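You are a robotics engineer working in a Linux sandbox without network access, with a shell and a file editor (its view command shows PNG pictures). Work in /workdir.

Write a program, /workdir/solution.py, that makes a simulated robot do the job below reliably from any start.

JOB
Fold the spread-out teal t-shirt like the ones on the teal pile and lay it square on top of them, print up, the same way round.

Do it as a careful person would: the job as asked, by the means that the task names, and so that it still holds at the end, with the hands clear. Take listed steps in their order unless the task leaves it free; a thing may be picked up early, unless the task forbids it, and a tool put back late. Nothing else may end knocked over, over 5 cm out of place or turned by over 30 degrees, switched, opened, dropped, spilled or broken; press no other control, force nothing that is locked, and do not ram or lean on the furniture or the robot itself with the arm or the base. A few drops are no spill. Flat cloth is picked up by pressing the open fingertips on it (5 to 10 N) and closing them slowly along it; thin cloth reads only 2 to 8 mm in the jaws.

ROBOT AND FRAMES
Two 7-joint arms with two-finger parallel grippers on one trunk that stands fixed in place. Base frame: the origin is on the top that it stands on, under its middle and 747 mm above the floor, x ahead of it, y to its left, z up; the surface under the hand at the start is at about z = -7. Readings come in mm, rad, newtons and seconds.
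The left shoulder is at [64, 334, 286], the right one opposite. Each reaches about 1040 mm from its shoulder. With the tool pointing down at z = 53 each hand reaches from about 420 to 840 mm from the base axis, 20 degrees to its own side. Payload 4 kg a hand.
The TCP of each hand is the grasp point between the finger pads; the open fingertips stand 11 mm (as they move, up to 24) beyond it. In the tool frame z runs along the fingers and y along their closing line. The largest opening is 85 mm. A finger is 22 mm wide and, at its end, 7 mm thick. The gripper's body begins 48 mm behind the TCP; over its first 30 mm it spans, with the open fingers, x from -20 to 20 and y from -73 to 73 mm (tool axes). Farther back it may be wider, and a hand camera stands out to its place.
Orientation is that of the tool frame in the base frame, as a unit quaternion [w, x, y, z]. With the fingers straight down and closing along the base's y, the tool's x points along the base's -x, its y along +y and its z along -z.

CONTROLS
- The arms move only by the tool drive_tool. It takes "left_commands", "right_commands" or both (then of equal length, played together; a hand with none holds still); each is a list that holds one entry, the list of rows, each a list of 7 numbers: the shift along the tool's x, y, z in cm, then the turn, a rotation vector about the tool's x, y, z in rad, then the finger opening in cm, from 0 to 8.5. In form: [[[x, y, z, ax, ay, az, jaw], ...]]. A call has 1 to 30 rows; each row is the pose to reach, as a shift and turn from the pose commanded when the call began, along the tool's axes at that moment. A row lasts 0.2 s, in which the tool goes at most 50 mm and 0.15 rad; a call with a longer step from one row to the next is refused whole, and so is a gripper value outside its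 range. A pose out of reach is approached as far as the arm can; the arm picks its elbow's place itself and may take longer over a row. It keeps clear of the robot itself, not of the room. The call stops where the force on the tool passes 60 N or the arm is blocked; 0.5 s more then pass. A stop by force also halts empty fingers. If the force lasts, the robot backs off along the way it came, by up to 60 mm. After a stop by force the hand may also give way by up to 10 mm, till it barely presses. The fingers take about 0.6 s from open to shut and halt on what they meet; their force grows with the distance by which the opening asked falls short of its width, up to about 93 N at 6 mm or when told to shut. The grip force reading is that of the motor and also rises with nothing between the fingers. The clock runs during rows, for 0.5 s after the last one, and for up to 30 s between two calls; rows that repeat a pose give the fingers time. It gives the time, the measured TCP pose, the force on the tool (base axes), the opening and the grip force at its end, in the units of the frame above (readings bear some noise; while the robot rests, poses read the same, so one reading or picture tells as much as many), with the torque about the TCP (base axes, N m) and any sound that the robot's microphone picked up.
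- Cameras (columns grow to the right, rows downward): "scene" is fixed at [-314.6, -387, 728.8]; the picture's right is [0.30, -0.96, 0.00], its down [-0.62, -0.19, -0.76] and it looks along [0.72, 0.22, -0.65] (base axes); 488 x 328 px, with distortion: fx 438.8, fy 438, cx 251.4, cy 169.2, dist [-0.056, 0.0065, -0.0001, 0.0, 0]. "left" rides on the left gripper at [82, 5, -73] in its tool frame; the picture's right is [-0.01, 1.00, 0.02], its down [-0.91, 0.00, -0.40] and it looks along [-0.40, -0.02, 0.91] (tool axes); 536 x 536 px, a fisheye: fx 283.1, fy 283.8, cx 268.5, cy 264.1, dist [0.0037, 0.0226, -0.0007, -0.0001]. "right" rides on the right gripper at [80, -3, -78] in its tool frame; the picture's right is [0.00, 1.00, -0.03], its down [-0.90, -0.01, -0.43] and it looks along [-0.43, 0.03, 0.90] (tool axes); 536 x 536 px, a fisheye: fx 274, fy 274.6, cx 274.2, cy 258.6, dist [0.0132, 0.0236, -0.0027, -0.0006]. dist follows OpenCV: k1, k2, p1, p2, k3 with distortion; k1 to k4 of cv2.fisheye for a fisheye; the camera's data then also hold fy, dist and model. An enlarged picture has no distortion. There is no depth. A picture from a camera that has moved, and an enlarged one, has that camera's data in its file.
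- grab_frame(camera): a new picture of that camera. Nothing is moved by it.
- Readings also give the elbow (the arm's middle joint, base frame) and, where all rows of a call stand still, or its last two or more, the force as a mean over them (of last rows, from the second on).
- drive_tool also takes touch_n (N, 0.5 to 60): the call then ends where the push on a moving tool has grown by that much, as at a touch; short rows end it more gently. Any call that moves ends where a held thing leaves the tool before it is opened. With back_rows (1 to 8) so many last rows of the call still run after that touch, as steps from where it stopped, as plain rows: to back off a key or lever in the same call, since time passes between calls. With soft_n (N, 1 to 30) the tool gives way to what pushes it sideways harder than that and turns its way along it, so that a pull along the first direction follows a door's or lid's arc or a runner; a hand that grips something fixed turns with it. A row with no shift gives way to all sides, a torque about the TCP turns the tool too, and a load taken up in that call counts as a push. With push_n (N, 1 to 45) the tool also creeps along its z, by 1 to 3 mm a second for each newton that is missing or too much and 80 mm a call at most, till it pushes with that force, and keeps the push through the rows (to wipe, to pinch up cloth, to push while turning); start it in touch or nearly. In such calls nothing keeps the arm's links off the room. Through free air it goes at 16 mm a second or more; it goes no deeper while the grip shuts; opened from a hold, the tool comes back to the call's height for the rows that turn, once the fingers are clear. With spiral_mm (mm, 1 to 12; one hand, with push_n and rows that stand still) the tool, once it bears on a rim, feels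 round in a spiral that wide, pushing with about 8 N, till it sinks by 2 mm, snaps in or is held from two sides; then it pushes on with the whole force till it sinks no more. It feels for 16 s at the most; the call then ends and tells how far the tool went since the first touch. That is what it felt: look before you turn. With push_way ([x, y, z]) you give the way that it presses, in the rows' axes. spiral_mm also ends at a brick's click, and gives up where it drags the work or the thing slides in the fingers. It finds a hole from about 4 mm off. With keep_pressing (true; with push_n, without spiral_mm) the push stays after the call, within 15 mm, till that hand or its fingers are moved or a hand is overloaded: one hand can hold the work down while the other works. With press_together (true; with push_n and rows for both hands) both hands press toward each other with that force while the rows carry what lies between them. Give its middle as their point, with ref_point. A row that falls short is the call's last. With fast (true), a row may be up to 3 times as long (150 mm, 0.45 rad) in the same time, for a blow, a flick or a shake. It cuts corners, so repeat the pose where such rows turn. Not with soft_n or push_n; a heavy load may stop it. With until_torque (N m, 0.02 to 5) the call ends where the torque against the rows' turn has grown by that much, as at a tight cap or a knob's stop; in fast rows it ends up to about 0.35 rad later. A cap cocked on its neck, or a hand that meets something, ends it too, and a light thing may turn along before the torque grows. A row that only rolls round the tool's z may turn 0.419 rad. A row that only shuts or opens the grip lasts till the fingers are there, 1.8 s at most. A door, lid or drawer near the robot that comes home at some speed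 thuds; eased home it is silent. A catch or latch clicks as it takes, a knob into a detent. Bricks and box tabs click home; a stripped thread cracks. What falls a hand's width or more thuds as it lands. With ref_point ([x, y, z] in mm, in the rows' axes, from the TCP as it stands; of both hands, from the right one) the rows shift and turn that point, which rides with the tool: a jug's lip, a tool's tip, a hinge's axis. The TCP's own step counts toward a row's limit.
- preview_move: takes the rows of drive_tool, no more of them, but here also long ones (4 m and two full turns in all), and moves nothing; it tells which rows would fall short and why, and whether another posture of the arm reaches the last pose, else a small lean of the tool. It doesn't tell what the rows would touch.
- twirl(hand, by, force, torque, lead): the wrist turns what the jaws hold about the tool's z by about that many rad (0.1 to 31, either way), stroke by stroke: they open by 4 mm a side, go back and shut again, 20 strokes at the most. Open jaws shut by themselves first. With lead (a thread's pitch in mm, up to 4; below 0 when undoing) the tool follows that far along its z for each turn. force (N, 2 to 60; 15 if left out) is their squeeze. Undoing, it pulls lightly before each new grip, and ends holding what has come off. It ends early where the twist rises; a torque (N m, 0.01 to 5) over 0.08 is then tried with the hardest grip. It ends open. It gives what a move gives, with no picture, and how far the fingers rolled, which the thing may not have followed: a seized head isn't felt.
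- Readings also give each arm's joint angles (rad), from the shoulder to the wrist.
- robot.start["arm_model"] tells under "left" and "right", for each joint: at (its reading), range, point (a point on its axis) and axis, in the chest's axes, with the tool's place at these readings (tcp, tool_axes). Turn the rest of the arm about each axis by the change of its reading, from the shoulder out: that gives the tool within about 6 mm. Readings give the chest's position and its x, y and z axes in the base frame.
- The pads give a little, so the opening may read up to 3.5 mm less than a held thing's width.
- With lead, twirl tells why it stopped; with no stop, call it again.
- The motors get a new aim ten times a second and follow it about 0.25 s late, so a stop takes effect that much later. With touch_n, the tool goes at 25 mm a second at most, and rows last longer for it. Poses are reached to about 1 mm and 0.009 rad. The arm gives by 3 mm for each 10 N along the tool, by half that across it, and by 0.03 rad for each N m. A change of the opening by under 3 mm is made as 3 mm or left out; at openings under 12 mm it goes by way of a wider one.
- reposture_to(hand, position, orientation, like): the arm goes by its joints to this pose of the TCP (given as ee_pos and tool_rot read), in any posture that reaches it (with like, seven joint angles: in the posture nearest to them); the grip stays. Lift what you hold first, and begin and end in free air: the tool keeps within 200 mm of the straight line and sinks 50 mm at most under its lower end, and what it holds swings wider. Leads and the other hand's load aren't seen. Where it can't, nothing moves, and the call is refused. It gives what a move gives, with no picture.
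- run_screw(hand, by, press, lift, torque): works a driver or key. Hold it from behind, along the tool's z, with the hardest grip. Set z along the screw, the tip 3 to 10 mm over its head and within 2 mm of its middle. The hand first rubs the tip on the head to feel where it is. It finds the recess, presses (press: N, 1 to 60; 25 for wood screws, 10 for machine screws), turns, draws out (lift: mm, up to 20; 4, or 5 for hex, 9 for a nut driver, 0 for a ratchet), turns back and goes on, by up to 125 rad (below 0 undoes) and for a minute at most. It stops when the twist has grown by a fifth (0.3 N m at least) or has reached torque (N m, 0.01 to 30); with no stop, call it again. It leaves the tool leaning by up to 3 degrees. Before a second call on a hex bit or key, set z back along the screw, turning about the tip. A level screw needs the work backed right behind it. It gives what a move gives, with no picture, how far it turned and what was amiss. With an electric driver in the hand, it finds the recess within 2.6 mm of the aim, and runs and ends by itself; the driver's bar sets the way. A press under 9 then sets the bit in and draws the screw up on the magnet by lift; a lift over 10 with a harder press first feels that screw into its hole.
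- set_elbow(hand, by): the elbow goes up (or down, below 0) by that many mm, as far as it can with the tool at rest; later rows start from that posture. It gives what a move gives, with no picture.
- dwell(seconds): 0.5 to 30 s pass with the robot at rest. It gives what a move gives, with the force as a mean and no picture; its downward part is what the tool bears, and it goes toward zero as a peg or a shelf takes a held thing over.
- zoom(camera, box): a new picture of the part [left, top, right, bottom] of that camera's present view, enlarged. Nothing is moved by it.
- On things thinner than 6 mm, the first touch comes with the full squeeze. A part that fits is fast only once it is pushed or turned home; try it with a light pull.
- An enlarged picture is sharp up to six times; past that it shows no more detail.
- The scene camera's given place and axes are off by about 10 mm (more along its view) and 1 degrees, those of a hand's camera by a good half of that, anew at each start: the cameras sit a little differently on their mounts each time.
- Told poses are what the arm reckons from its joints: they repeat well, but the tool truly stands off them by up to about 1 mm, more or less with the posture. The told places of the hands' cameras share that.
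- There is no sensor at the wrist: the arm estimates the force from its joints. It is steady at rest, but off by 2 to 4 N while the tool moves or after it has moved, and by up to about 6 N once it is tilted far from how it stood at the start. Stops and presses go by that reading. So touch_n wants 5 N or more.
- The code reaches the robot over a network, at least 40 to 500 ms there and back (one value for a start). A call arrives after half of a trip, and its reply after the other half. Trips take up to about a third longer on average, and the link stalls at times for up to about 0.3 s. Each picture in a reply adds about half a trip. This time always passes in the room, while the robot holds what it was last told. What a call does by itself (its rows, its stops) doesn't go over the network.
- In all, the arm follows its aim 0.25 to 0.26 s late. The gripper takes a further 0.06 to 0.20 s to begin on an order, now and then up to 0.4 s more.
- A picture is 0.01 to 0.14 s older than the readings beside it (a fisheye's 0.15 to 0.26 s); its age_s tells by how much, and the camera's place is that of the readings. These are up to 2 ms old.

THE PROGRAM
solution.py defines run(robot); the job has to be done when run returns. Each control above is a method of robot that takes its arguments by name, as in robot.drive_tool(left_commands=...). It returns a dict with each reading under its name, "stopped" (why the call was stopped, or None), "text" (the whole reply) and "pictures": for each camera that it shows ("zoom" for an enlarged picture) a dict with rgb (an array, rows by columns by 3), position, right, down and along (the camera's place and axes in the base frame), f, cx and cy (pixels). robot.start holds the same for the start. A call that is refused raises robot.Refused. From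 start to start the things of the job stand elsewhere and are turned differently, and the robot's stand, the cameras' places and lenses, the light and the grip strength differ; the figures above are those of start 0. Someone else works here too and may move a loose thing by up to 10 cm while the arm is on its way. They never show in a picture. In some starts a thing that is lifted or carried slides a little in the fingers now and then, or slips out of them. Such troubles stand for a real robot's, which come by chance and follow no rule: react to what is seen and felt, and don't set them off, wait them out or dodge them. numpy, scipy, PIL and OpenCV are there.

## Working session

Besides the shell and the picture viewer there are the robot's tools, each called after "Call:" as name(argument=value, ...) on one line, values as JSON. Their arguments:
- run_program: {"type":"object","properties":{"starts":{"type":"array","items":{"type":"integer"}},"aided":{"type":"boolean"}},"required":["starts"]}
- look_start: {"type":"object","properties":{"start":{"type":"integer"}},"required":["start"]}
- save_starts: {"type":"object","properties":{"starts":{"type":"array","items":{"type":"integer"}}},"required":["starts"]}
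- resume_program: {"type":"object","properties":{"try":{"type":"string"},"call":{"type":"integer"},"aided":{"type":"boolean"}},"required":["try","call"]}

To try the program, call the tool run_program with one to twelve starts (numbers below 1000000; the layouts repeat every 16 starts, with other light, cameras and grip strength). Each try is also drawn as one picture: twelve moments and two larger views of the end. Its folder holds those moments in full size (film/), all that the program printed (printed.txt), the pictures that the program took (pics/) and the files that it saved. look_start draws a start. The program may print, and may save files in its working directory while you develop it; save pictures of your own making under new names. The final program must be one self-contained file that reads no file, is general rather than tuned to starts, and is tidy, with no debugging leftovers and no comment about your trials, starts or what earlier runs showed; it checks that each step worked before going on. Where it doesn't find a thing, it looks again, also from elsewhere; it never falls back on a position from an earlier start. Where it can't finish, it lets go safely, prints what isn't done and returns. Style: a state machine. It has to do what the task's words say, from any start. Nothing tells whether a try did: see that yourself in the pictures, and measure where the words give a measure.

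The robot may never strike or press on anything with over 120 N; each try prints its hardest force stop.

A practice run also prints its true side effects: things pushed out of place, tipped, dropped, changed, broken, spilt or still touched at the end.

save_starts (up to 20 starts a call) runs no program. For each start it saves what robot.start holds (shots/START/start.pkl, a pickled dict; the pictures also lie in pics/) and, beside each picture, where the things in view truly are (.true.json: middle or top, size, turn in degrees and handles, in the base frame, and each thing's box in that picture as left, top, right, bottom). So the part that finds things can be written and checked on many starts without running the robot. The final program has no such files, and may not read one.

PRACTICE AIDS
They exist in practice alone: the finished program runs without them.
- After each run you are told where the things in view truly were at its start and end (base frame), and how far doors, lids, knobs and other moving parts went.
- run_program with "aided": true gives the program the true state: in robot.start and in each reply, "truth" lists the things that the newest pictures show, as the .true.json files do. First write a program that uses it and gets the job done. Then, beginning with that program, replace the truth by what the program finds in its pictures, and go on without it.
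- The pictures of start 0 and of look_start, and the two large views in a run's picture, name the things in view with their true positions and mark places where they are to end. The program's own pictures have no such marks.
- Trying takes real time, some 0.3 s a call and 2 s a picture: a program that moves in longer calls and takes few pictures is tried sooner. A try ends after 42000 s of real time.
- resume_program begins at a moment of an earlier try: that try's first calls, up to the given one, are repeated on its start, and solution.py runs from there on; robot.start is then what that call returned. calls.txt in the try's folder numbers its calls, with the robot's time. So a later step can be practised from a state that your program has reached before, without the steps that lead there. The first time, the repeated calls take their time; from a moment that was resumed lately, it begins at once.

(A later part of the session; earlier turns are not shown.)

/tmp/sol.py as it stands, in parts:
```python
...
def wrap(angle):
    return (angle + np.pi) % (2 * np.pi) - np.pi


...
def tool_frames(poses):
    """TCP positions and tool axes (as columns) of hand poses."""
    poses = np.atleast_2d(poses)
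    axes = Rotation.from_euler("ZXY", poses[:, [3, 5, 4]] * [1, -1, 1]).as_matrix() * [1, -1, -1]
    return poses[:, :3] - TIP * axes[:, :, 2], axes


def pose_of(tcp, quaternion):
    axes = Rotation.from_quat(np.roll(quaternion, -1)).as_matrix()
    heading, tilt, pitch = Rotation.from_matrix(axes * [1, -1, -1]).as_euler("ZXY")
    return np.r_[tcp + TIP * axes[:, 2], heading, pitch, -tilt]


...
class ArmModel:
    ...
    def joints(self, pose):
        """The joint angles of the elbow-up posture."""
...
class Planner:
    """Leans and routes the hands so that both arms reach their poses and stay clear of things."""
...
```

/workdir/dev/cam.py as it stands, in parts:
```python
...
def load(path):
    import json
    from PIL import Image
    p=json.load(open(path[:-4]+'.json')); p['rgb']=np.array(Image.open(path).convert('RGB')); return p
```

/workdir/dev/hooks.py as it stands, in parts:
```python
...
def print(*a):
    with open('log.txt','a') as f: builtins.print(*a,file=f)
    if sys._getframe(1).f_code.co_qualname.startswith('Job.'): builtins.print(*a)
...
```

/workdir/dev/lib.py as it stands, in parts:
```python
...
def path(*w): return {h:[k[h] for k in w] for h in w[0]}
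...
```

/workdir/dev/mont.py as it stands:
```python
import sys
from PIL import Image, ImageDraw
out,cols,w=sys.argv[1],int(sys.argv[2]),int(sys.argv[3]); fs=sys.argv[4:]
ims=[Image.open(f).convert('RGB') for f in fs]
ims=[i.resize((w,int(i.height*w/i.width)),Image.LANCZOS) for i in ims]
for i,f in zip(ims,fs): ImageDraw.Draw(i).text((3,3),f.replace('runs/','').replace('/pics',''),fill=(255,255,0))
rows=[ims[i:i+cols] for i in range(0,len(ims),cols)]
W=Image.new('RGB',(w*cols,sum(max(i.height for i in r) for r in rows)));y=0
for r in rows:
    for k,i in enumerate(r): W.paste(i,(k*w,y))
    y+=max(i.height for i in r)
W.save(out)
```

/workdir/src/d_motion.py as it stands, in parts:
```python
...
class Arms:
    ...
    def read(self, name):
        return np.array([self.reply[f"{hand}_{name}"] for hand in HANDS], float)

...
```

```bash
cd /workdir && python3 dev/mont.py pics/m.png 4 380 runs/024_start64/tv16_inspect.png runs/024_start64/tv17_lift.png runs/024_start66/tv14_inspect.png runs/024_start66/tv15_fold_side.png; cat dev/replay.py; grep "^#" runs/024_start67/log.txt | sed -n 1,45p | sed 's/Fz[^q]*q/q/g' | cut -c1-200; python3 -c "
import pickle; s=pickle.load(open('shots/3/start.pkl','rb')); print(s['arm_model']['right']['range'])"
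```

```text
"""re-run Shirt fit and the moved check on saved pictures"""
import sys,re,json,glob,cv2,numpy as np
sys.path.insert(0,'/tmp'); import sol
np.set_printoptions(precision=1,suppress=True,linewidth=200)
def pic(f):
    p=json.load(open(f[:-3]+'json')); p['rgb']=cv2.imread(f)[...,::-1]; p['position']=np.array(p['position']); return p
for d in sys.argv[1:]:
    t=open(d+'/log.txt').read(); m=re.search(r'CAL \[(.*?)\] (\S+) \[(.*?)\]',t); err=np.array(m[1].split(),float); z=float(m[2]); sc=np.array(m[3].split(),float)
    fs=sorted(glob.glob(d+'/pics/*_right.png'))[2:]; st=[f.split('/')[-1][5:-4] for f in sorted(glob.glob(d+'/tv*png'))]
    st.remove('measure_pile'); old=[float(x) for x in re.findall(r'SHIRT \[.*?\] (\S+)',t)]; out=[]; k=0
    for f,s in zip(fs,st):
        if s=='lay': break
        p=pic(f)
        if s=='inspect':
            pa=sol.TopView(p,err,p['position'][:2],z+4*(k>0),420.).shirt(); sh=sol.Shirt(pa,sc); out.append(f'dh{np.degrees(sh.frame.heading)-old[k]:.1f}'); k+=1
        if s in('fold_side','lift'):
            v=sol.TopView(p,err,p['position'][:2],z+3); fl=v.flame_near(pa.flame.origin)
            out.append((f'{sol.norm(fl.origin-pa.flame.origin):.0f}' if fl else '-')+('!' if v.differs_from(pa) else ''))
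    print(d[5:],*out)
#4 follow<travel t4.9 r5 [210,176,363] q[0.4,-0.2,-0.3,1.9,-0.1,1.5,1.9] | [278,-82,363] q[-1.2,-0.6,-1.3,1.6,-0.6,1.7,-1.4]
#5 raise_elbows<travel t7.1 r6 [209,176,363] q[0.4,-0.2,-0.3,1.9,-0.1,1.5,1.9] | [278,-82,363] q[-1.3,-0.2,-1.9,1.6,-0.2,1.5,-1.9]
#8 follow<travel t12.9 r11 [209,176,363] q[0.4,-0.2,-0.3,1.9,-0.1,1.5,1.9] | [256,-430,363] q[-1.9,0.6,-2.2,1.8,0.5,1.7,-1.6]
#9 raise_elbows<travel t15.4 r13 [209,176,363] q[0.4,-0.2,-0.3,1.9,-0.1,1.5,1.9] | [256,-430,363] q[-2.7,0.3,-2.4,1.9,0.2,1.5,-1.0]
#12 follow<travel t21.3 r17 [209,176,363] q[0.4,-0.2,-0.3,1.9,-0.1,1.5,1.9] | [285,-31,363] q[-1.9,-0.2,-2.6,1.5,-0.1,1.5,-1.2]
#15 follow<travel t27.1 r22 [209,176,363] q[0.4,-0.2,-0.3,1.9,-0.1,1.5,1.9] | [186,-156,363] q[-1.7,0.3,-2.7,1.9,0.1,1.5,-1.4]
#18 follow<travel t32.9 r27 [209,176,363] q[0.4,-0.2,-0.3,1.9,-0.1,1.5,1.9] | [258,-115,332] q[-1.2,0.0,-2.0,1.8,0.0,1.4,1.4]
#21 follow<travel t38.7 r31 [209,176,363] q[0.4,-0.2,-0.3,1.9,-0.1,1.5,1.9] | [293,-337,273] q[-1.6,0.4,-2.0,2.1,0.4,1.3,1.7]
#22 raise_elbows<travel t40.2 r33 [209,176,363] q[0.4,-0.2,-0.3,1.9,-0.1,1.5,1.9] | [293,-338,273] q[-1.9,0.3,-2.1,2.1,0.2,1.2,2.0]
#25 follow<travel t45.7 r36 [209,176,363] q[0.4,-0.2,-0.3,1.9,-0.1,1.5,1.9] | [261,-477,273] q[-2.2,0.3,-1.9,2.0,0.3,1.2,1.8]
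#26 raise_elbows<travel t47.2 r38 [209,176,363] q[0.4,-0.2,-0.3,1.9,-0.1,1.5,1.9] | [261,-477,273] q[-2.5,0.2,-2.0,2.0,0.2,1.2,2.1]
#29 follow<travel t53.3 r43 [209,176,363] q[0.4,-0.2,-0.3,1.9,-0.1,1.5,1.9] | [277,-68,363] q[-1.8,-0.1,-2.6,1.6,-0.0,1.5,0.8]
#32 follow<travel t63.0 r53 [379,30,110] q[0.7,0.6,-0.1,1.8,0.1,0.8,-1.0] | [106,-32,110] q[-1.4,-0.4,-2.6,2.2,-0.3,0.6,-0.8]
#33 raise_elbows<approach t64.6 r54 [379,29,111] q[0.7,0.6,-0.1,1.8,0.1,0.8,-1.0] | [106,-31,110] q[-1.7,-0.3,-3.0,2.2,-0.1,0.6,-1.0]
#35 follow<take_hold t65.8 r55 [380,29,42] q[0.7,0.7,-0.1,1.9,0.1,0.6,-1.1] | [106,-32,42] q[-1.6,-0.5,-2.9,2.3,-0.4,0.3,-0.7]
#36 press<take_hold t67.8 r56 [379,30,29] q[0.7,0.7,-0.1,1.9,0.1,0.6,-1.1] | [107,-32,36] q[-1.7,-0.5,-2.9,2.3,-0.4,0.3,-0.7]
#37 press<take_hold t69.8 r68 [379,30,20] q[0.7,0.7,-0.1,1.9,0.1,0.5,-1.1] | [106,-31,28] q[-1.7,-0.6,-2.9,2.3,-0.4,0.3,-0.7]
#38 press<take_hold t71.8 r92 [380,30,19] q[0.7,0.7,-0.1,1.9,0.1,0.5,-1.1] | [106,-32,21] q[-1.7,-0.6,-3.0,2.3,-0.4,0.3,-0.7]
#39 press<take_hold t73.8 r121 [380,30,19] q[0.7,0.7,-0.1,1.9,0.1,0.5,-1.1] | [106,-31,19] q[-1.7,-0.6,-3.0,2.3,-0.4,0.2,-0.7]
#41 follow<shut t75.6 r147 [380,29,20] q[0.7,0.7,-0.1,1.9,0.1,0.5,-1.1] | [107,-31,20] q[-1.7,-0.6,-3.0,2.3,-0.4,0.2,-0.7]
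#42 follow<fold_side t77.8 r213 [403,-101,160] q[0.8,0.7,-0.1,1.3,0.1,1.1,-1.2] | [129,-123,119] q[-1.4,-0.2,-2.5,2.5,-0.2,0.5,-0.6]
#43 follow<fold_side t80.8 r306 [368,78,30] q[0.4,0.6,-0.2,2.2,0.0,0.2,-0.8] | [96,16,30] q[-1.3,-0.7,-2.6,2.0,-0.4,0.7,-0.8]
#44 follow<let_go t83.6 r329 [367,85,106] q[0.5,0.5,-0.2,2.1,0.0,0.6,-0.9] | [94,24,107] q[-1.3,-0.5,-2.6,2.0,-0.3,0.8,-0.9]
#45 follow<travel t89.8 r333 [210,176,362] q[0.3,-0.2,-0.3,1.9,-0.1,1.5,-1.6] | [268,-64,359] q[-1.5,-0.1,-2.3,1.6,-0.1,1.5,-0.6]
#48 follow<travel t98.0 r341 [123,-107,106] q[1.1,0.6,-0.5,1.8,0.4,0.8,-2.0] | [392,-51,107] q[-2.0,-0.6,-2.4,1.8,-0.6,0.9,0.1]
#49 raise_elbows<travel t99.1 r341 [123,-106,106] q[1.1,0.6,-0.4,1.8,0.3,0.8,-1.9] | [392,-51,107] q[-2.0,-0.6,-2.4,1.8,-0.6,0.9,0.1]
#50 raise_elbows<travel t101.1 r343 [123,-106,106] q[1.1,0.6,-0.4,1.8,0.3,0.8,-1.9] | [392,-51,107] q[-2.4,-0.5,-3.0,1.8,-0.1,0.8,-0.3]
#51 raise_elbows<approach t102.2 r343 [123,-106,106] q[1.2,0.6,-0.3,1.8,0.2,0.8,-1.8] | [392,-51,107] q[-2.4,-0.5,-3.0,1.8,-0.1,0.8,-0.3]
#53 follow<take_hold t103.7 r344 [123,-106,29] q[1.3,0.7,-0.2,1.9,0.3,0.6,-1.9] | [392,-51,30] q[-2.2,-0.7,-2.8,1.9,-0.4,0.6,-0.1]
#54 press<take_hold t105.7 r357 [123,-107,19] q[1.3,0.7,-0.2,1.9,0.3,0.6,-1.9] | [392,-50,21] q[-2.3,-0.7,-2.8,1.9,-0.4,0.6,-0.0]
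#55 press<take_hold t107.7 r380 [123,-107,19] q[1.3,0.7,-0.2,1.9,0.3,0.6,-1.9] | [393,-50,19] q[-2.3,-0.7,-2.8,1.9,-0.4,0.6,-0.0]
#57 follow<shut t114.1 r478 [124,-108,19] q[1.3,0.7,-0.2,1.9,0.3,0.6,-1.9] | [393,-50,19] q[-2.3,-0.7,-2.8,1.9,-0.4,0.6,-0.0]
#58 follow<fold_side t116.3 r535 [107,-14,118] q[1.2,0.4,-0.3,2.1,0.2,0.7,-1.8] | [363,77,161] q[-1.9,-0.7,-2.6,1.5,-0.4,1.1,-0.4]
#59 follow<fold_side t118.8 r607 [127,-124,29] q[1.3,0.8,-0.2,1.7,0.2,0.8,-1.8] | [397,-71,29] q[-2.4,-0.7,-2.7,2.0,-1.0,0.7,0.6]
#60 follow<let_go t121.0 r629 [129,-132,107] q[1.2,0.7,-0.3,1.7,0.2,0.9,-1.8] | [398,-79,107] q[-2.2,-0.6,-2.5,1.9,-0.7,0.8,0.3]
#61 follow<travel t126.4 r633 [209,176,362] q[0.7,-0.2,-0.1,1.9,-0.0,1.5,-1.8] | [245,-49,359] q[-1.5,-0.1,-2.3,1.6,-0.1,1.5,-0.6]
#64 follow<travel t133.8 r640 [250,33,106] q[0.6,0.4,-0.4,2.3,0.1,0.3,0.3] | [274,-90,106] q[-1.8,-0.5,-2.2,2.3,-0.9,0.7,-1.1]
#65 raise_elbows<travel t136.3 r642 [250,33,106] q[0.6,0.4,-0.4,2.3,0.1,0.3,0.3] | [274,-90,107] q[-2.5,-0.3,-3.1,2.3,-0.4,0.5,-1.6]
#67 follow<travel t140.6 r645 [250,32,106] q[0.6,0.4,-0.4,2.3,0.1,0.3,0.3] | [274,-90,106] q[-2.1,-0.4,-2.7,2.3,-0.6,0.6,-1.4]
#68 raise_elbows<approach t142.3 r646 [250,32,106] q[0.6,0.4,-0.4,2.3,0.1,0.3,0.3] | [274,-90,106] q[-2.4,-0.3,-3.0,2.3,-0.4,0.5,-1.6]
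#70 follow<travel t146.6 r650 [250,33,105] q[0.6,0.4,-0.4,2.3,0.1,0.3,0.3] | [274,-91,106] q[-2.1,-0.4,-2.6,2.3,-0.7,0.6,-1.3]
#71 raise_elbows<approach t148.1 r651 [250,33,106] q[0.6,0.4,-0.4,2.3,0.1,0.3,0.3] | [274,-91,106] q[-2.4,-0.3,-2.9,2.3,-0.6,0.5,-1.4]
#73 follow<travel t152.5 r655 [250,32,105] q[0.6,0.4,-0.4,2.3,0.2,0.4,0.3] | [274,-90,106] q[-2.1,-0.4,-2.6,2.3,-0.7,0.6,-1.3]
#74 raise_elbows<approach t154.0 r656 [250,32,106] q[0.6,0.4,-0.4,2.3,0.2,0.4,0.3] | [274,-90,107] q[-2.4,-0.3,-3.0,2.3,-0.5,0.5,-1.5]
#76 follow<travel t158.3 r659 [250,33,106] q[0.6,0.4,-0.4,2.3,0.1,0.3,0.3] | [274,-91,107] q[-2.1,-0.4,-2.6,2.3,-0.7,0.6,-1.3]
[[-3.05433, 3.05433], [-2.19911, 2.19911], [-3.05433, 3.05433], [0.03491, 2.53073], [-3.05433, 3.05433], [-2.04204, 2.04204], [-3.05433, 3.05433]]
```

View /workdir/pics/m.png

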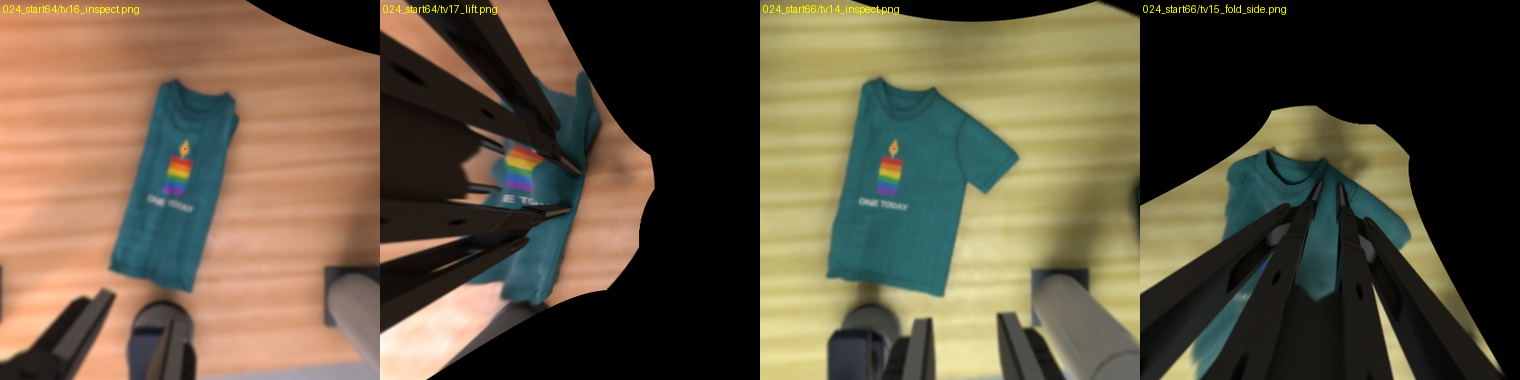

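```bash
cd /workdir && cat src/[a-e]_*.py > /tmp/sol.py; cat > /tmp/j.py <<'E'
import sys,pickle,numpy as np
sys.path.insert(0,'/tmp'); import sol
np.set_printoptions(precision=2,suppress=True,linewidth=200)
for n in list(range(16))+[19]:
    s=pickle.load(open(f'shots/{n}/start.pkl','rb')); pl=sol.Planner(s); out=[n]
    for h,arm in zip(sol.HANDS,pl.arms):
        m=s['arm_model'][h]; pose=sol.pose_of(np.array(s[h+'_ee_pos']),s[h+'_tool_rot'])
        a1=np.array(m['axis'][1]); zero=sol.wrap(np.arctan2(a1[1],a1[0])-np.pi/2-arm.sense*m['at'][0])
        out+=[np.array(s[h+'_joint angles']),arm.joints(pose)[[0,1,2]],f'zero {zero:.2f}']
    print(*out)
E
python3 /tmp/j.py
```

```text
0 [ 0.73  0.46 -0.2   1.42  0.09  1.26  2.2 ] [0.86 0.45 0.  ] zero -0.00 [ 0.07  0.36  0.72  1.63 -0.24  1.25 -2.45] [-0.44  0.32 -0.  ] zero 0.00
1 [ 0.71  0.84  0.03  0.59 -0.02  1.71  2.45] [ 0.7   0.84 -0.  ] zero -0.00 [-0.29  0.46  0.44  1.42 -0.2   1.3  -2.4 ] [-0.57  0.45  0.  ] zero 0.00
2 [ 0.68  0.42 -0.21  1.48  0.09  1.25  2.24] [0.82 0.41 0.  ] zero 0.00 [-0.46  0.44  0.28  1.46 -0.12  1.26 -2.39] [-0.64  0.43 -0.  ] zero -0.00
3 [ 0.35  0.47 -0.38  1.43  0.18  1.28  2.4 ] [ 0.59  0.44 -0.  ] zero 0.00 [ 0.62  0.59  1.17  1.57 -0.55  1.35 -2.54] [-0.08  0.4   0.  ] zero 0.00
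4 [ 0.66  0.79  0.02  0.64 -0.01  1.72  2.49] [ 0.66  0.79 -0.  ] zero -0.00 [-0.54  0.45  0.23  1.48 -0.11  1.23 -2.36] [-0.68  0.45  0.  ] zero -0.00
5 [ 0.72  0.89  0.04  0.44 -0.04  1.82  2.44] [ 0.71  0.89 -0.  ] zero -0.00 [ 0.95  0.26  1.61  1.77 -0.26  1.39 -2.43] [-0.34  0.06  0.  ] zero 0.00
6 [ 0.55  0.73 -0.17  0.76  0.11  1.66  2.48] [0.61 0.72 0.  ] zero 0.00 [-0.27  0.48  0.45  1.44 -0.21  1.26 -2.41] [-0.55  0.47 -0.  ] zero -0.00
7 [ 0.94  0.41  0.13  1.25 -0.05  1.49  2.33] [ 0.86  0.41 -0.  ] zero -0.00 [-0.2   0.32  0.5   1.64 -0.16  1.23 -2.41] [-0.56  0.31 -0.  ] zero -0.00
8 [ 0.79  0.45 -0.11  1.42  0.05  1.27  2.24] [0.86 0.45 0.  ] zero -0.00 [ 0.23  0.25  0.88  1.6  -0.2   1.38 -2.48] [-0.44  0.2  -0.  ] zero 0.00
9 [ 0.88  0.42  0.06  1.44 -0.03  1.28  2.32] [0.84 0.42 0.  ] zero 0.00 [-0.3   0.48  0.42  1.47 -0.2   1.23 -2.4 ] [-0.57  0.46  0.  ] zero 0.00
10 [ 0.28  0.37  0.94  1.65 -0.31  1.27 -2.43] [-0.38  0.29  0.  ] zero 0.00 [ 0.93  0.5   0.04  1.39 -0.02  1.25  2.26] [ 0.9  0.5 -0. ] zero -0.00
11 [ 0.03  0.41 -0.67  1.55  0.26  1.27  2.41] [0.49 0.33 0.  ] zero -0.00 [-0.72  0.71 -1.48  1.64  0.71  1.46  2.32] [ 0.12  0.27 -0.  ] zero -0.00
12 [ 0.5   0.74 -0.3   0.81  0.21  1.61  2.42] [0.62 0.72 0.  ] zero 0.00 [-0.53  0.4   0.23  1.45 -0.09  1.31 -2.38] [-0.68  0.4  -0.  ] zero 0.00
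13 [ 0.42  0.68 -0.33  0.93  0.2   1.56  2.46] [0.56 0.66 0.  ] zero 0.00 [ 0.56  0.45  1.13  1.67 -0.42  1.29 -2.48] [-0.21  0.3  -0.  ] zero -0.00
14 [ 0.79  0.4  -0.05  1.45  0.02  1.29  2.3 ] [ 0.83  0.4  -0.  ] zero 0.00 [-0.32  0.41  0.39  1.52 -0.16  1.24 -2.41] [-0.58  0.4   0.  ] zero 0.00
15 [ 0.81  0.65  0.01  0.84 -0.    1.66  2.34] [ 0.81  0.65 -0.  ] zero 0.00 [ 0.28  0.25  0.87  1.7  -0.2   1.28 -2.51] [-0.4  0.2 -0. ] zero -0.00
19 [ 0.39  0.66 -0.34  0.98  0.21  1.52  2.47] [0.54 0.64 0.  ] zero -0.00 [-0.96  0.71 -1.67  1.7   0.71  1.53  2.37] [-0.02  0.16 -0.  ] zero -0.00
```

```bash
cd /workdir && cat > dev/q2.py <<'E'
import sys,re,numpy as np
for d in sys.argv[1:]:
    t=open(d+'/log.txt').read(); out=[]; q=None; st=''
    for l in t.split('\n'):
        if l.startswith('#') and ' q[' in l: q=np.array([eval(x) for x in re.findall(r' q(\[.*?\])',l)])
        if 'reposture' in l or 'untwist' in l: out.append('R')
        if l.startswith('SHIRT'): out.append(f'| {q[0,2]:.1f}/{q[1,2]:.1f}')
        if l.startswith('PREVIEW') and len(out)<22: out.append(f'{q[0,2]:.1f}/{q[1,2]:.1f}'+('' if 'every' in l else 'X'))
    print(d[5:].replace('start',''),*out)
E
python3 dev/q2.py runs/02[24]_*; grep -l reposture runs/0[12]*/log.txt; grep -h -A2 -B1 "reposture" runs/0[12]*/log.txt | cut -c1-250 | head -20; python3 -c "
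import pickle,numpy as np; s=pickle.load(open('shots/3/start.pkl','rb')); m=s['arm_model']['right']; print(m['at']); print(np.round(m['axis'],2)); print(np.round(m['point']))"
```

```text
022_24 | -0.0/-0.0 -0.0/-0.0 | 0.3/0.1 0.1/0.1 | 0.4/-0.5 0.1/-0.3 0.2/0.1
022_39 | -0.2/-0.0 -0.2/0.1 | -0.0/0.1 -0.2/0.3 | -0.0/-0.5 -0.0/-0.4 0.1/0.2
022_48 | 0.0/-0.4 0.2/-0.2 | -0.0/0.0 -0.2/0.1 | -0.0/-0.3 -0.0/-0.2 0.2/0.6
022_49 | -0.1/-0.2 0.2/-0.0 | 0.2/-0.4 0.2/-0.3 | 0.2/-0.0 0.0/0.2 -0.0/0.5
022_50 | -0.1/-0.2 -0.1/-0.3 | -0.0/0.2 -0.1/0.4 | 0.1/-0.0 -0.0/0.2X -0.0/0.2X -0.0/0.2X -0.0/0.2 0.2/1.0
022_51 | -0.4/-0.6 -0.2/-0.5 | -0.5/-0.4 -0.2/-0.2 | -0.1/-0.5 -0.4/-0.3 -0.3/0.2
022_52 | -0.1/-0.7 0.1/-0.4 | 0.1/-0.3 -0.2/-0.2 | 0.0/-0.5 -0.1/-0.2X -0.1/-0.2X -0.1/-0.2X -0.1/-0.2X -0.1/-0.2 -0.1/0.5
022_53 | 0.2/0.4 0.4/0.6 | 0.3/0.2 0.4/0.3 | 0.4/0.5 0.2/0.2 0.2/0.5
022_54 | -0.5/0.0 -0.3/-0.0 | -0.0/0.1 -0.1/0.2 | 0.1/-0.2 0.1/-0.0 0.2/0.5
022_57 | -0.3/2.4 -0.4/0.6 | -0.2/0.8 0.1/0.1 | 0.5/-0.5 0.4/-0.3 0.3/-0.1
022_58 | 0.5/0.6 0.1/0.3 | 0.3/0.4 0.0/0.3 | -0.0/0.4 -0.3/0.0X -0.3/0.0 -0.7/-0.4 -0.1/0.1 R
022_59 | -0.2/-0.6 -0.1/-0.1 | -0.2/-0.1 -0.3/0.0 | 0.1/-0.2 -0.1/0.1 -0.2/1.0
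024_64 | -0.3/-0.1 -0.1/-0.2 | -0.3/0.1 -0.4/0.1 | -0.2/-0.2 -0.1/-0.1 | -0.2/-0.2 -0.3/-0.1 -0.1/0.6
024_65 | 0.2/0.3 0.4/0.6 | 0.3/0.2 -0.0/0.3 | 0.5/0.6 0.5/0.4 0.4/0.6
024_66 | -0.0/-0.1 -0.1/-0.2 | 0.0/0.2 -0.1/0.3 | 0.1/0.2 -0.1/0.3 | 0.1/0.1 0.0/0.3X -0.0/0.3X 0.0/0.3X -0.0/0.3X -0.0/0.3X -0.0/0.3X -0.0/0.3 0.1/0.5
024_67 | -0.3/-2.6 -0.1/-3.0 | -0.3/-2.3 -0.3/-3.0 | -0.1/-2.3 -0.4/-3.1X -0.4/-3.0X -0.4/-2.9X -0.4/-3.0X -0.4/-2.9X -0.4/-3.0X -0.4/-2.9X -0.4/-3.0X -0.4/-2.9X -0.4/-3.0X | -0.5/-2.5 -0.2/-2.9X -0.2/-2.9X -0.2/-3.0X -0.2/-3.0X -0.2/-2.9X -0.2/-2.9X | -0.2/-2.6 | -0.4/-2.6
024_68 | -0.3/-0.7 -0.3/-0.3 | -0.2/-0.3 -0.2/0.1 | 0.0/-0.2 0.1/-0.1X 0.1/-0.1X 0.0/-0.1X 0.0/-0.1 0.1/0.6
024_69 | -0.1/0.1 0.2/0.3 | 0.2/-0.1 0.2/-0.1 | 0.2/0.1 0.0/0.4 -0.0/0.5
024_70 | -0.3/-0.0 -0.2/-0.1 | -0.1/-0.0 -0.2/0.1 | -0.1/-0.2 -0.0/-0.1 0.0/0.3
024_71 | -0.0/0.0 -0.2/0.1 | -0.0/0.0 -0.2/0.2 | -0.0/-0.5 -0.1/-0.3 0.1/0.1
024_72 | -0.1/0.3 -0.1/0.3 | 0.2/0.4 0.0/0.3 | 0.3/-0.2 0.0/-0.1 0.1/0.3
024_73 | 0.0/0.5 0.1/0.3 | 0.4/0.4 -0.2/0.3 | 0.5/-0.2 0.4/-0.1 0.4/0.1
024_74 | 0.4/0.5 -0.0/0.4 | 0.4/0.5 0.1/0.3 | 0.3/0.5 0.0/0.1X 0.0/0.1X 0.0/0.1 -0.4/-0.2 -0.1/0.3
024_75 | -0.2/-0.3 -0.1/-0.1 | -0.2/-0.0 -0.3/0.0 | 0.1/-0.2 -0.1/0.1 -0.1/0.8
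runs/015_start5/log.txt
runs/017_start21/log.txt
runs/021_start37/log.txt
runs/022_start58/log.txt
runs/023_start3/log.txt
   !! right hand out of reach, approached as far as the arm can: row 1
#88 reposture<travel t188.6 r869 [292,-267,74] Fz0.6 w25.2 g0.1 q[1.7,0.9,0.5,2.0,-0.5,-0.5,-0.3] | [394,-403,334] Fz-1.2 w25.6 g0.1 q[0.2,0.1,0.5,1.7,-0.0,1.4,-0.7]
#89 follow<travel t189.4 r870 [293,-268,44] Fz-0.2 w25.2 g0.1 q[1.7,1.0,0.4,2.0,-0.5,-0.6,-0.3] | [394,-402,335] Fz-1.9 w25.6 g0.1 q[0.2,0.1,0.5,1.7,-0.0,1.4,-0.7]
#90 raise_elbows<travel t190.9 r870 [293,-268,44] Fz0.0 w25.2 g0.0 q[1.6,1.0,0.2,2.0,-0.6,-0.7,-0.0] | [394,-402,335] Fz-1.9 w25.6 g0.2 q[0.2,0.1,0.5,1.7,-0.0,1.4,-0.7]
--
   !! left hand out of reach, approached as far as the arm can: row 1
#78 reposture<travel t175.7 r772 [293,-266,74] Fz1.0 w24.8 g0.0 q[1.7,0.9,0.4,2.0,-0.5,-0.5,-0.2] | [394,-402,333] Fz0.5 w25.2 g0.1 q[0.1,0.1,0.3,1.7,-0.0,1.4,-0.7]
#79 follow<travel t177.3 r773 [293,-265,44] Fz2.7 w24.8 g0.1 q[1.7,1.0,0.4,2.0,-0.4,-0.6,-0.3] | [394,-402,336] Fz-0.9 w25.2 g0.0 q[0.1,0.1,0.3,1.7,-0.0,1.4,-0.7]
#80 raise_elbows<travel t179.2 r774 [293,-265,44] Fz2.5 w24.8 g0.0 q[1.4,0.9,0.0,2.0,-0.7,-0.8,0.2] | [394,-402,336] Fz-0.6 w25.2 g0.0 q[0.1,0.1,0.3,1.7,-0.0,1.4,-0.7]
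--
   !! right hand out of reach, approached as far as the arm can: row 1
#95 reposture<travel t216.5 r1184 [291,-270,74] Fz0.8 w50.8 g0.1 q[1.8,0.9,0.5,2.0,-0.5,-0.5,-0.3] | [392,-399,333] Fz0.2 w50.4 g0.0 q[0.2,0.1,0.5,1.7,-0.0,1.4,-0.7]
#96 follow<travel t217.3 r1184 [291,-271,44] Fz0.1 w50.4 g0.1 q[1.7,1.0,0.5,2.0,-0.5,-0.5,-0.3] | [393,-398,336] Fz0.7 w50.4 g0.0 q[0.2,0.1,0.4,1.7,-0.0,1.4,-0.7]
#97 raise_elbows<travel t218.9 r1185 [291,-271,43] Fz0.2 w50.4 g0.0 q[1.6,1.0,0.3,2.0,-0.6,-0.6,-0.1] | [393,-399,336] Fz0.7 w50.4 g0.0 q[0.2,0.1,0.4,1.7,-0.0,1.4,-0.7]
--
   !! right hand out of reach, approached as far as the arm can: row 1
# 100 reposture_to REFUSED it found no way there; nothing moved
side view failed it found no way there; nothing moved
--
   !! right hand out of reach, approached as far as the arm can: row 1
[0.62256, 0.59079, 1.16553, 1.56521, -0.55135, 1.35438, -2.53823]
[[ 0.    0.    1.  ]
 [-0.58  0.81  0.  ]
 [-0.45 -0.32 -0.83]
 [ 0.39  0.77 -0.51]
 [-0.8   0.55  0.21]
 [ 0.57  0.82 -0.  ]
 [ 0.    0.    1.  ]]
[[  60. -330. -128.]
 [  63. -334.    0.]
 [ 162. -271.  175.]
 [ 260. -198.  346.]
 [ 430. -308.  298.]
 [ 515. -367.  275.]
 [ 515. -367.  108.]]
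```

```bash
cd /workdir && cat > /tmp/j.py <<'E'
import sys,pickle,numpy as np
sys.path.insert(0,'/tmp'); import sol
from scipy.spatial.transform import Rotation as R
np.set_printoptions(precision=2,suppress=True,linewidth=200)
def fk(m,q,chest):
    p=np.array(m['tcp'],float); A=np.array(m['tool_axes'],float)
    for j in range(6,-1,-1):
        r=R.from_rotvec(np.array(m['axis'][j])*(q[j]-m['at'][j])); p=r.apply(p-m['point'][j])+m['point'][j]; A=r.apply(A)
    return p+chest,A
for n in (1,3,10):
    s=pickle.load(open(f'shots/{n}/start.pkl','rb')); pl=sol.Planner(s)
    for h,arm in zip(sol.HANDS,pl.arms):
        m=s['arm_model'][h]; pose=sol.pose_of(np.array(s[h+'_ee_pos']),s[h+'_tool_rot'])
        print(n,h,np.array(s[h+'_joint angles']),arm.joints(pose),np.array(m['axis'])[:,2])
        pose=np.array([300,-100,200,0.7,0.2,0.3]); p,A=fk(m,arm.joints(pose),s['chest position']); t,ax=sol.tool_frames(pose)
        print('    ',p-t[0],abs(A.T-ax[0]).max().round(2),abs(A-ax[0]).max().round(2))
E
python3 /tmp/j.py; grep -h "PREVIEW\|PLAN" runs/024_start66/log.txt runs/022_start50/log.txt runs/024_start68/log.txt runs/024_start74/log.txt| cut -c1-260
```

```text
1 left [ 0.71  0.84  0.03  0.59 -0.02  1.71  2.45] [ 0.7   0.84 -0.    0.59  0.    1.71 -2.44] [-1.    0.    0.67  0.02  0.14 -0.   -1.  ]
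     [87.7  63.79 -0.03] 1.59 1.59
1 right [-0.29  0.46  0.44  1.42 -0.2   1.3  -2.4 ] [-0.57  0.45  0.    1.41 -0.    1.29  2.58] [ 1.    0.   -0.9  -0.19  0.26 -0.    1.  ]
     [-115.52   76.14    0.24] 0.59 0.56
3 left [ 0.35  0.47 -0.38  1.43  0.18  1.28  2.4 ] [ 0.59  0.44 -0.    1.44  0.    1.26 -2.55] [-1.    0.    0.89 -0.17 -0.29  0.   -1.  ]
     [87.74 64.17 -0.08] 1.59 1.59
3 right [ 0.62  0.59  1.17  1.57 -0.55  1.35 -2.54] [-0.08  0.4   0.    1.54 -0.    1.2   3.06] [ 1.    0.   -0.83 -0.51  0.21 -0.    1.  ]
     [-115.73   76.15    0.18] 0.59 0.56
10 left [ 0.28  0.37  0.94  1.65 -0.31  1.27 -2.43] [-0.38  0.29  0.    1.63  0.    1.22  2.76] [-1.    0.    0.93  0.29 -0.29 -0.   -1.  ]
     [87.86 63.95  0.01] 1.59 1.59
10 right [ 0.93  0.5   0.04  1.39 -0.02  1.25  2.26] [ 0.9   0.5  -0.    1.39  0.    1.25 -2.24] [ 1.    0.   -0.88 -0.02  0.32  0.    1.  ]
     [-115.45   76.09    0.13] 0.59 0.56
PLAN 1.4 0 [[388.27, -93.37, 2.41, -3.33, 0.01, 0.0], [111.29, -41.63, 2.41, -0.19, 0.01, 0.0]] [[0.03, -0.16], [0.01, 0.14]]
PREVIEW every row is in reach
PLAN 1.3 0 [[108.83, -72.68, 0.52, -0.18, 0.0, 0.0], [382.9, -123.21, 0.52, -0.18, 0.0, 0.0]] [[-0.0, -0.2], [-0.0, -0.2]]
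PREVIEW every row is in reach
PLAN 1.3 0 [[109.13, -73.54, 0.52, -0.18, 0.0, 0.0], [382.72, -124.3, 0.52, -0.18, 0.0, 0.0]] [[0.0, -0.2], [0.0, -0.2]]
PREVIEW every row is in reach
PLAN 1.4 1 [[281.91, 16.58, 0.52, -1.77, -0.25, 0.0], [258.12, -102.65, 0.52, -1.77, 0.1, 0.0]] [[-0.28, 0.25], [0.09, -0.07]]
PREVIEW left hand would fall short: row 17 (row 17: the arm would meet the other arm; short by 45.0 mm and 0.035 rad; no clear posture reaches the last pose from here; it does with the tool turned by [-0.506, -0.052, 0.105] rad about the base axes)
PLAN 1.5 0 [[281.91, 16.58, 0.52, -1.77, -0.25, 0.0], [258.12, -102.65, 0.52, -1.77, 0.12, 0.0]] [[-0.28, 0.27], [0.12, -0.08]]
PREVIEW left hand would fall short: row 11, 12, 13, 14, 17 (row 11: the arm would meet the other arm; short by 26.0 mm and 0.035 rad; another posture of the arm reaches the last pose)
PLAN 1.6 1 [[281.91, 16.58, 0.52, -1.77, -0.25, 0.0], [258.12, -102.65, 0.52, -1.77, 0.1, 0.0]] [[-0.28, 0.27], [0.09, 0.1]]
PREVIEW left hand would fall short: row 10, 11, 17 (row 10: the arm would meet the other arm; short by 9.0 mm and 0.017 rad; no clear posture reaches the last pose from here; it does with the tool turned by [-0.506, -0.052, 0.122] rad about the base axes)
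PLAN 1.7 1 [[281.91, 16.58, 0.52, -1.77, -0.27, 0.0], [258.12, -102.65, 0.52, -1.77, 0.09, 0.0]] [[-0.28, 0.25], [0.09, -0.03]]
PREVIEW left hand would fall short: row 13, 14, 15, 16, 17 (row 13: the arm would meet the other arm; short by 14.0 mm and 0.017 rad; no clear posture reaches the last pose from here; it does with the tool turned by [-0.506, -0.052, 0.122] rad about the base a
PLAN 1.8 0 [[281.91, 16.58, 0.52, -1.77, -0.28, 0.0], [258.12, -102.65, 0.52, -1.77, 0.1, 0.0]] [[-0.28, 0.28], [0.1, -0.02]]
PREVIEW left hand would fall short: row 13, 14, 15, 17 (row 13: the arm would meet the other arm; short by 10.0 mm and 0.017 rad; another posture of the arm reaches the last pose)
PLAN 1.9 0 [[281.91, 16.58, 0.52, -1.77, -0.26, 0.0], [258.12, -102.65, 0.52, -1.77, 0.12, 0.0]] [[-0.28, 0.3], [0.12, 0.08]]
PREVIEW left hand would fall short: row 11 (row 11: the arm would meet the other arm; short by 11.0 mm and 0.017 rad; another posture of the arm reaches the last pose)
PLAN 2.0 0 [[281.91, 16.58, 0.52, -1.77, -0.27, 0.0], [258.12, -102.65, 0.52, -1.77, 0.06, -0.0]] [[-0.28, 0.23], [0.06, -0.23]]
PREVIEW every row is in reach
PLAN 0.4 0 [[209.69, 175.57, 340.0, -0.8, 0.0, 0.0], [213.25, -535.27, 52.38, -1.45, 0.0, 0.0]] [[0.0, 0.0], [0.01, 0.0]]
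PREVIEW every row is in reach
PLAN 1.5 0 [[388.31, -93.12, 0.08, 2.94, 0.01, 0.0], [110.74, -39.51, 0.08, -0.2, 0.01, 0.0]] [[0.03, -0.17], [0.02, 0.13]]
PREVIEW every row is in reach
PLAN 1.3 0 [[107.17, -77.22, 0.5, -0.17, 0.0, 0.0], [382.74, -124.2, 0.5, -0.17, 0.0, 0.0]] [[-0.0, -0.2], [-0.0, -0.2]]
PREVIEW every row is in reach
PLAN 1.3 1 [[274.35, 1.28, 0.5, -1.75, -0.26, 0.0], [253.38, -111.7, 0.5, -1.75, 0.12, 0.0]] [[-0.29, 0.25], [0.11, -0.07]]
PREVIEW left hand would fall short: row 11, 12, 13, 14, 17 (row 11: the arm would meet the other arm; short by 14.0 mm and 0.017 rad; another posture of the arm reaches the last pose)
PLAN 1.4 1 [[274.35, 1.28, 0.5, -1.75, -0.28, 0.0], [253.38, -111.7, 0.5, -1.75, 0.09, 0.0]] [[-0.29, 0.26], [0.08, -0.0]]
PREVIEW left hand would fall short: row 14, 17 (row 14: the arm would meet the other arm; short by 24.0 mm and 0.017 rad; another posture of the arm reaches the last pose)
PLAN 1.5 1 [[274.35, 1.28, 0.5, -1.75, -0.26, 0.0], [253.38, -111.7, 0.5, -1.75, 0.11, 0.0]] [[-0.29, 0.28], [0.11, 0.1]]
PREVIEW left hand would fall short: row 11 (row 11: the arm would meet the other arm; short by 11.0 mm and 0.017 rad; another posture of the arm reaches the last pose)
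PLAN 1.6 0 [[274.35, 1.28, 0.5, -1.75, -0.28, 0.0], [253.38, -111.7, 0.5, -1.75, 0.09, -0.0]] [[-0.29, 0.24], [0.08, -0.22]]
PREVIEW every row is in reach
PLAN 0.5 0 [[209.89, 175.87, 340.0, -0.8, 0.0, 0.0], [212.44, -536.5, 50.72, -1.45, 0.0, 0.0]] [[0.0, 0.0], [0.01, 0.0]]
PREVIEW every row is in reach
PLAN 1.3 0 [[118.52, -17.89, -3.04, -0.4, 0.01, -0.0], [379.11, -126.68, -3.04, 2.74, 0.01, 0.0]] [[0.05, 0.14], [0.03, -0.16]]
PREVIEW every row is in reach
PLAN 1.3 0 [[111.81, -40.11, -1.02, -0.4, 0.0, 0.0], [363.9, -146.99, -1.02, -0.4, 0.0, 0.0]] [[-0.0, -0.2], [-0.0, -0.2]]
PREVIEW every row is in reach
PLAN 1.3 3 [[291.07, -6.39, -1.02, -1.99, -0.27, 0.0], [244.69, -109.84, -1.02, -1.99, 0.1, 0.0]] [[-0.27, 0.41], [0.1, -0.07]]
PREVIEW left hand would fall short: row 16 (row 16: the arm would meet the robot's body; short by 12.0 mm and 0.0 rad; no clear posture reaches the last pose from here)
PLAN 1.4 3 [[291.07, -6.39, -1.02, -1.99, -0.28, 0.0], [244.69, -109.84, -1.02, -1.99, 0.1, 0.0]] [[-0.27, 0.41], [0.09, -0.03]]
PREVIEW left hand would fall short: row 16 (row 16: the arm would meet the robot's body; short by 9.0 mm and 0.0 rad; no clear posture reaches the last pose from here)
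PLAN 1.5 3 [[291.07, -6.39, -1.02, -1.99, -0.29, 0.0], [244.69, -109.84, -1.02, -1.99, 0.1, 0.0]] [[-0.27, 0.42], [0.1, 0.12]]
PREVIEW left hand would fall short: row 13, 16 (row 13: the arm would meet the other arm; short by 37.0 mm and 0.052 rad; no clear posture reaches the last pose from here)
PLAN 1.6 4 [[291.07, -6.39, -1.02, -1.99, -0.34, 0.0], [244.69, -109.84, -1.02, -1.99, 0.08, 0.0]] [[-0.3, 0.51], [0.08, -0.01]]
PREVIEW every row is in reach
PLAN 0.5 1 [[209.79, 175.67, 340.0, -2.6, 0.0, 0.0], [117.74, -520.01, 50.24, -1.72, 0.14, 0.0]] [[0.0, 0.0], [0.12, 0.01]]
PREVIEW every row is in reach
PLAN 1.4 1 [[393.5, 96.89, -8.79, -0.27, -0.04, 0.0], [125.61, 174.48, -8.79, -0.27, 0.12, -0.0]] [[-0.02, -0.2], [0.07, -0.21]]
PREVIEW every row is in reach
PLAN 1.4 0 [[413.94, 164.74, -4.2, -0.3, -0.05, 0.0], [149.5, 245.49, -4.2, -0.3, 0.25, -0.0]] [[-0.03, 0.21], [0.16, -0.13]]
PREVIEW every row is in reach
PLAN 1.4 4 [[294.77, 201.31, -4.2, 1.28, 0.42, 0.0], [261.55, 91.87, -4.2, 1.28, 0.13, 0.0]] [[0.46, -0.53], [0.2, 0.4]]
PREVIEW right hand would fall short: row 13, 14, 15, 16, 17 (row 13: joint 4 at its end (1 is at the shoulder); short by 48.0 mm and 0.681 rad; another posture of the arm reaches the last pose)
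PLAN 1.5 4 [[294.77, 201.31, -4.2, 1.28, 0.46, 0.0], [261.55, 91.87, -4.2, 1.28, 0.14, 0.0]] [[0.57, -0.37], [0.2, 0.4]]
PREVIEW right hand would fall short: row 13, 14, 15, 16, 17 (row 13: joint 4 at its end (1 is at the shoulder); short by 50.0 mm and 0.716 rad; another posture of the arm reaches the last pose)
PLAN 1.7 4 [[294.77, 201.31, -4.2, 1.28, 0.49, 0.0], [261.55, 91.87, -4.2, 1.28, 0.21, 0.0]] [[0.57, -0.4], [0.2, 0.39]]
PREVIEW every row is in reach
PLAN 0.2 9 [[192.87, -102.08, 174.38, 1.62, 0.62, -0.04], [197.8, -208.34, 174.38, 1.62, 0.18, 0.28]] [[0.42, -0.66], [0.32, 0.42]]
PREVIEW every row is in reach
PLAN 0.6 1 [[209.89, 175.77, 340.0, 1.0, 0.0, 0.0], [111.88, -159.08, 42.94, 1.62, 0.21, -0.0]] [[0.0, 0.0], [0.26, -0.39]]
PREVIEW every row is in reach
```

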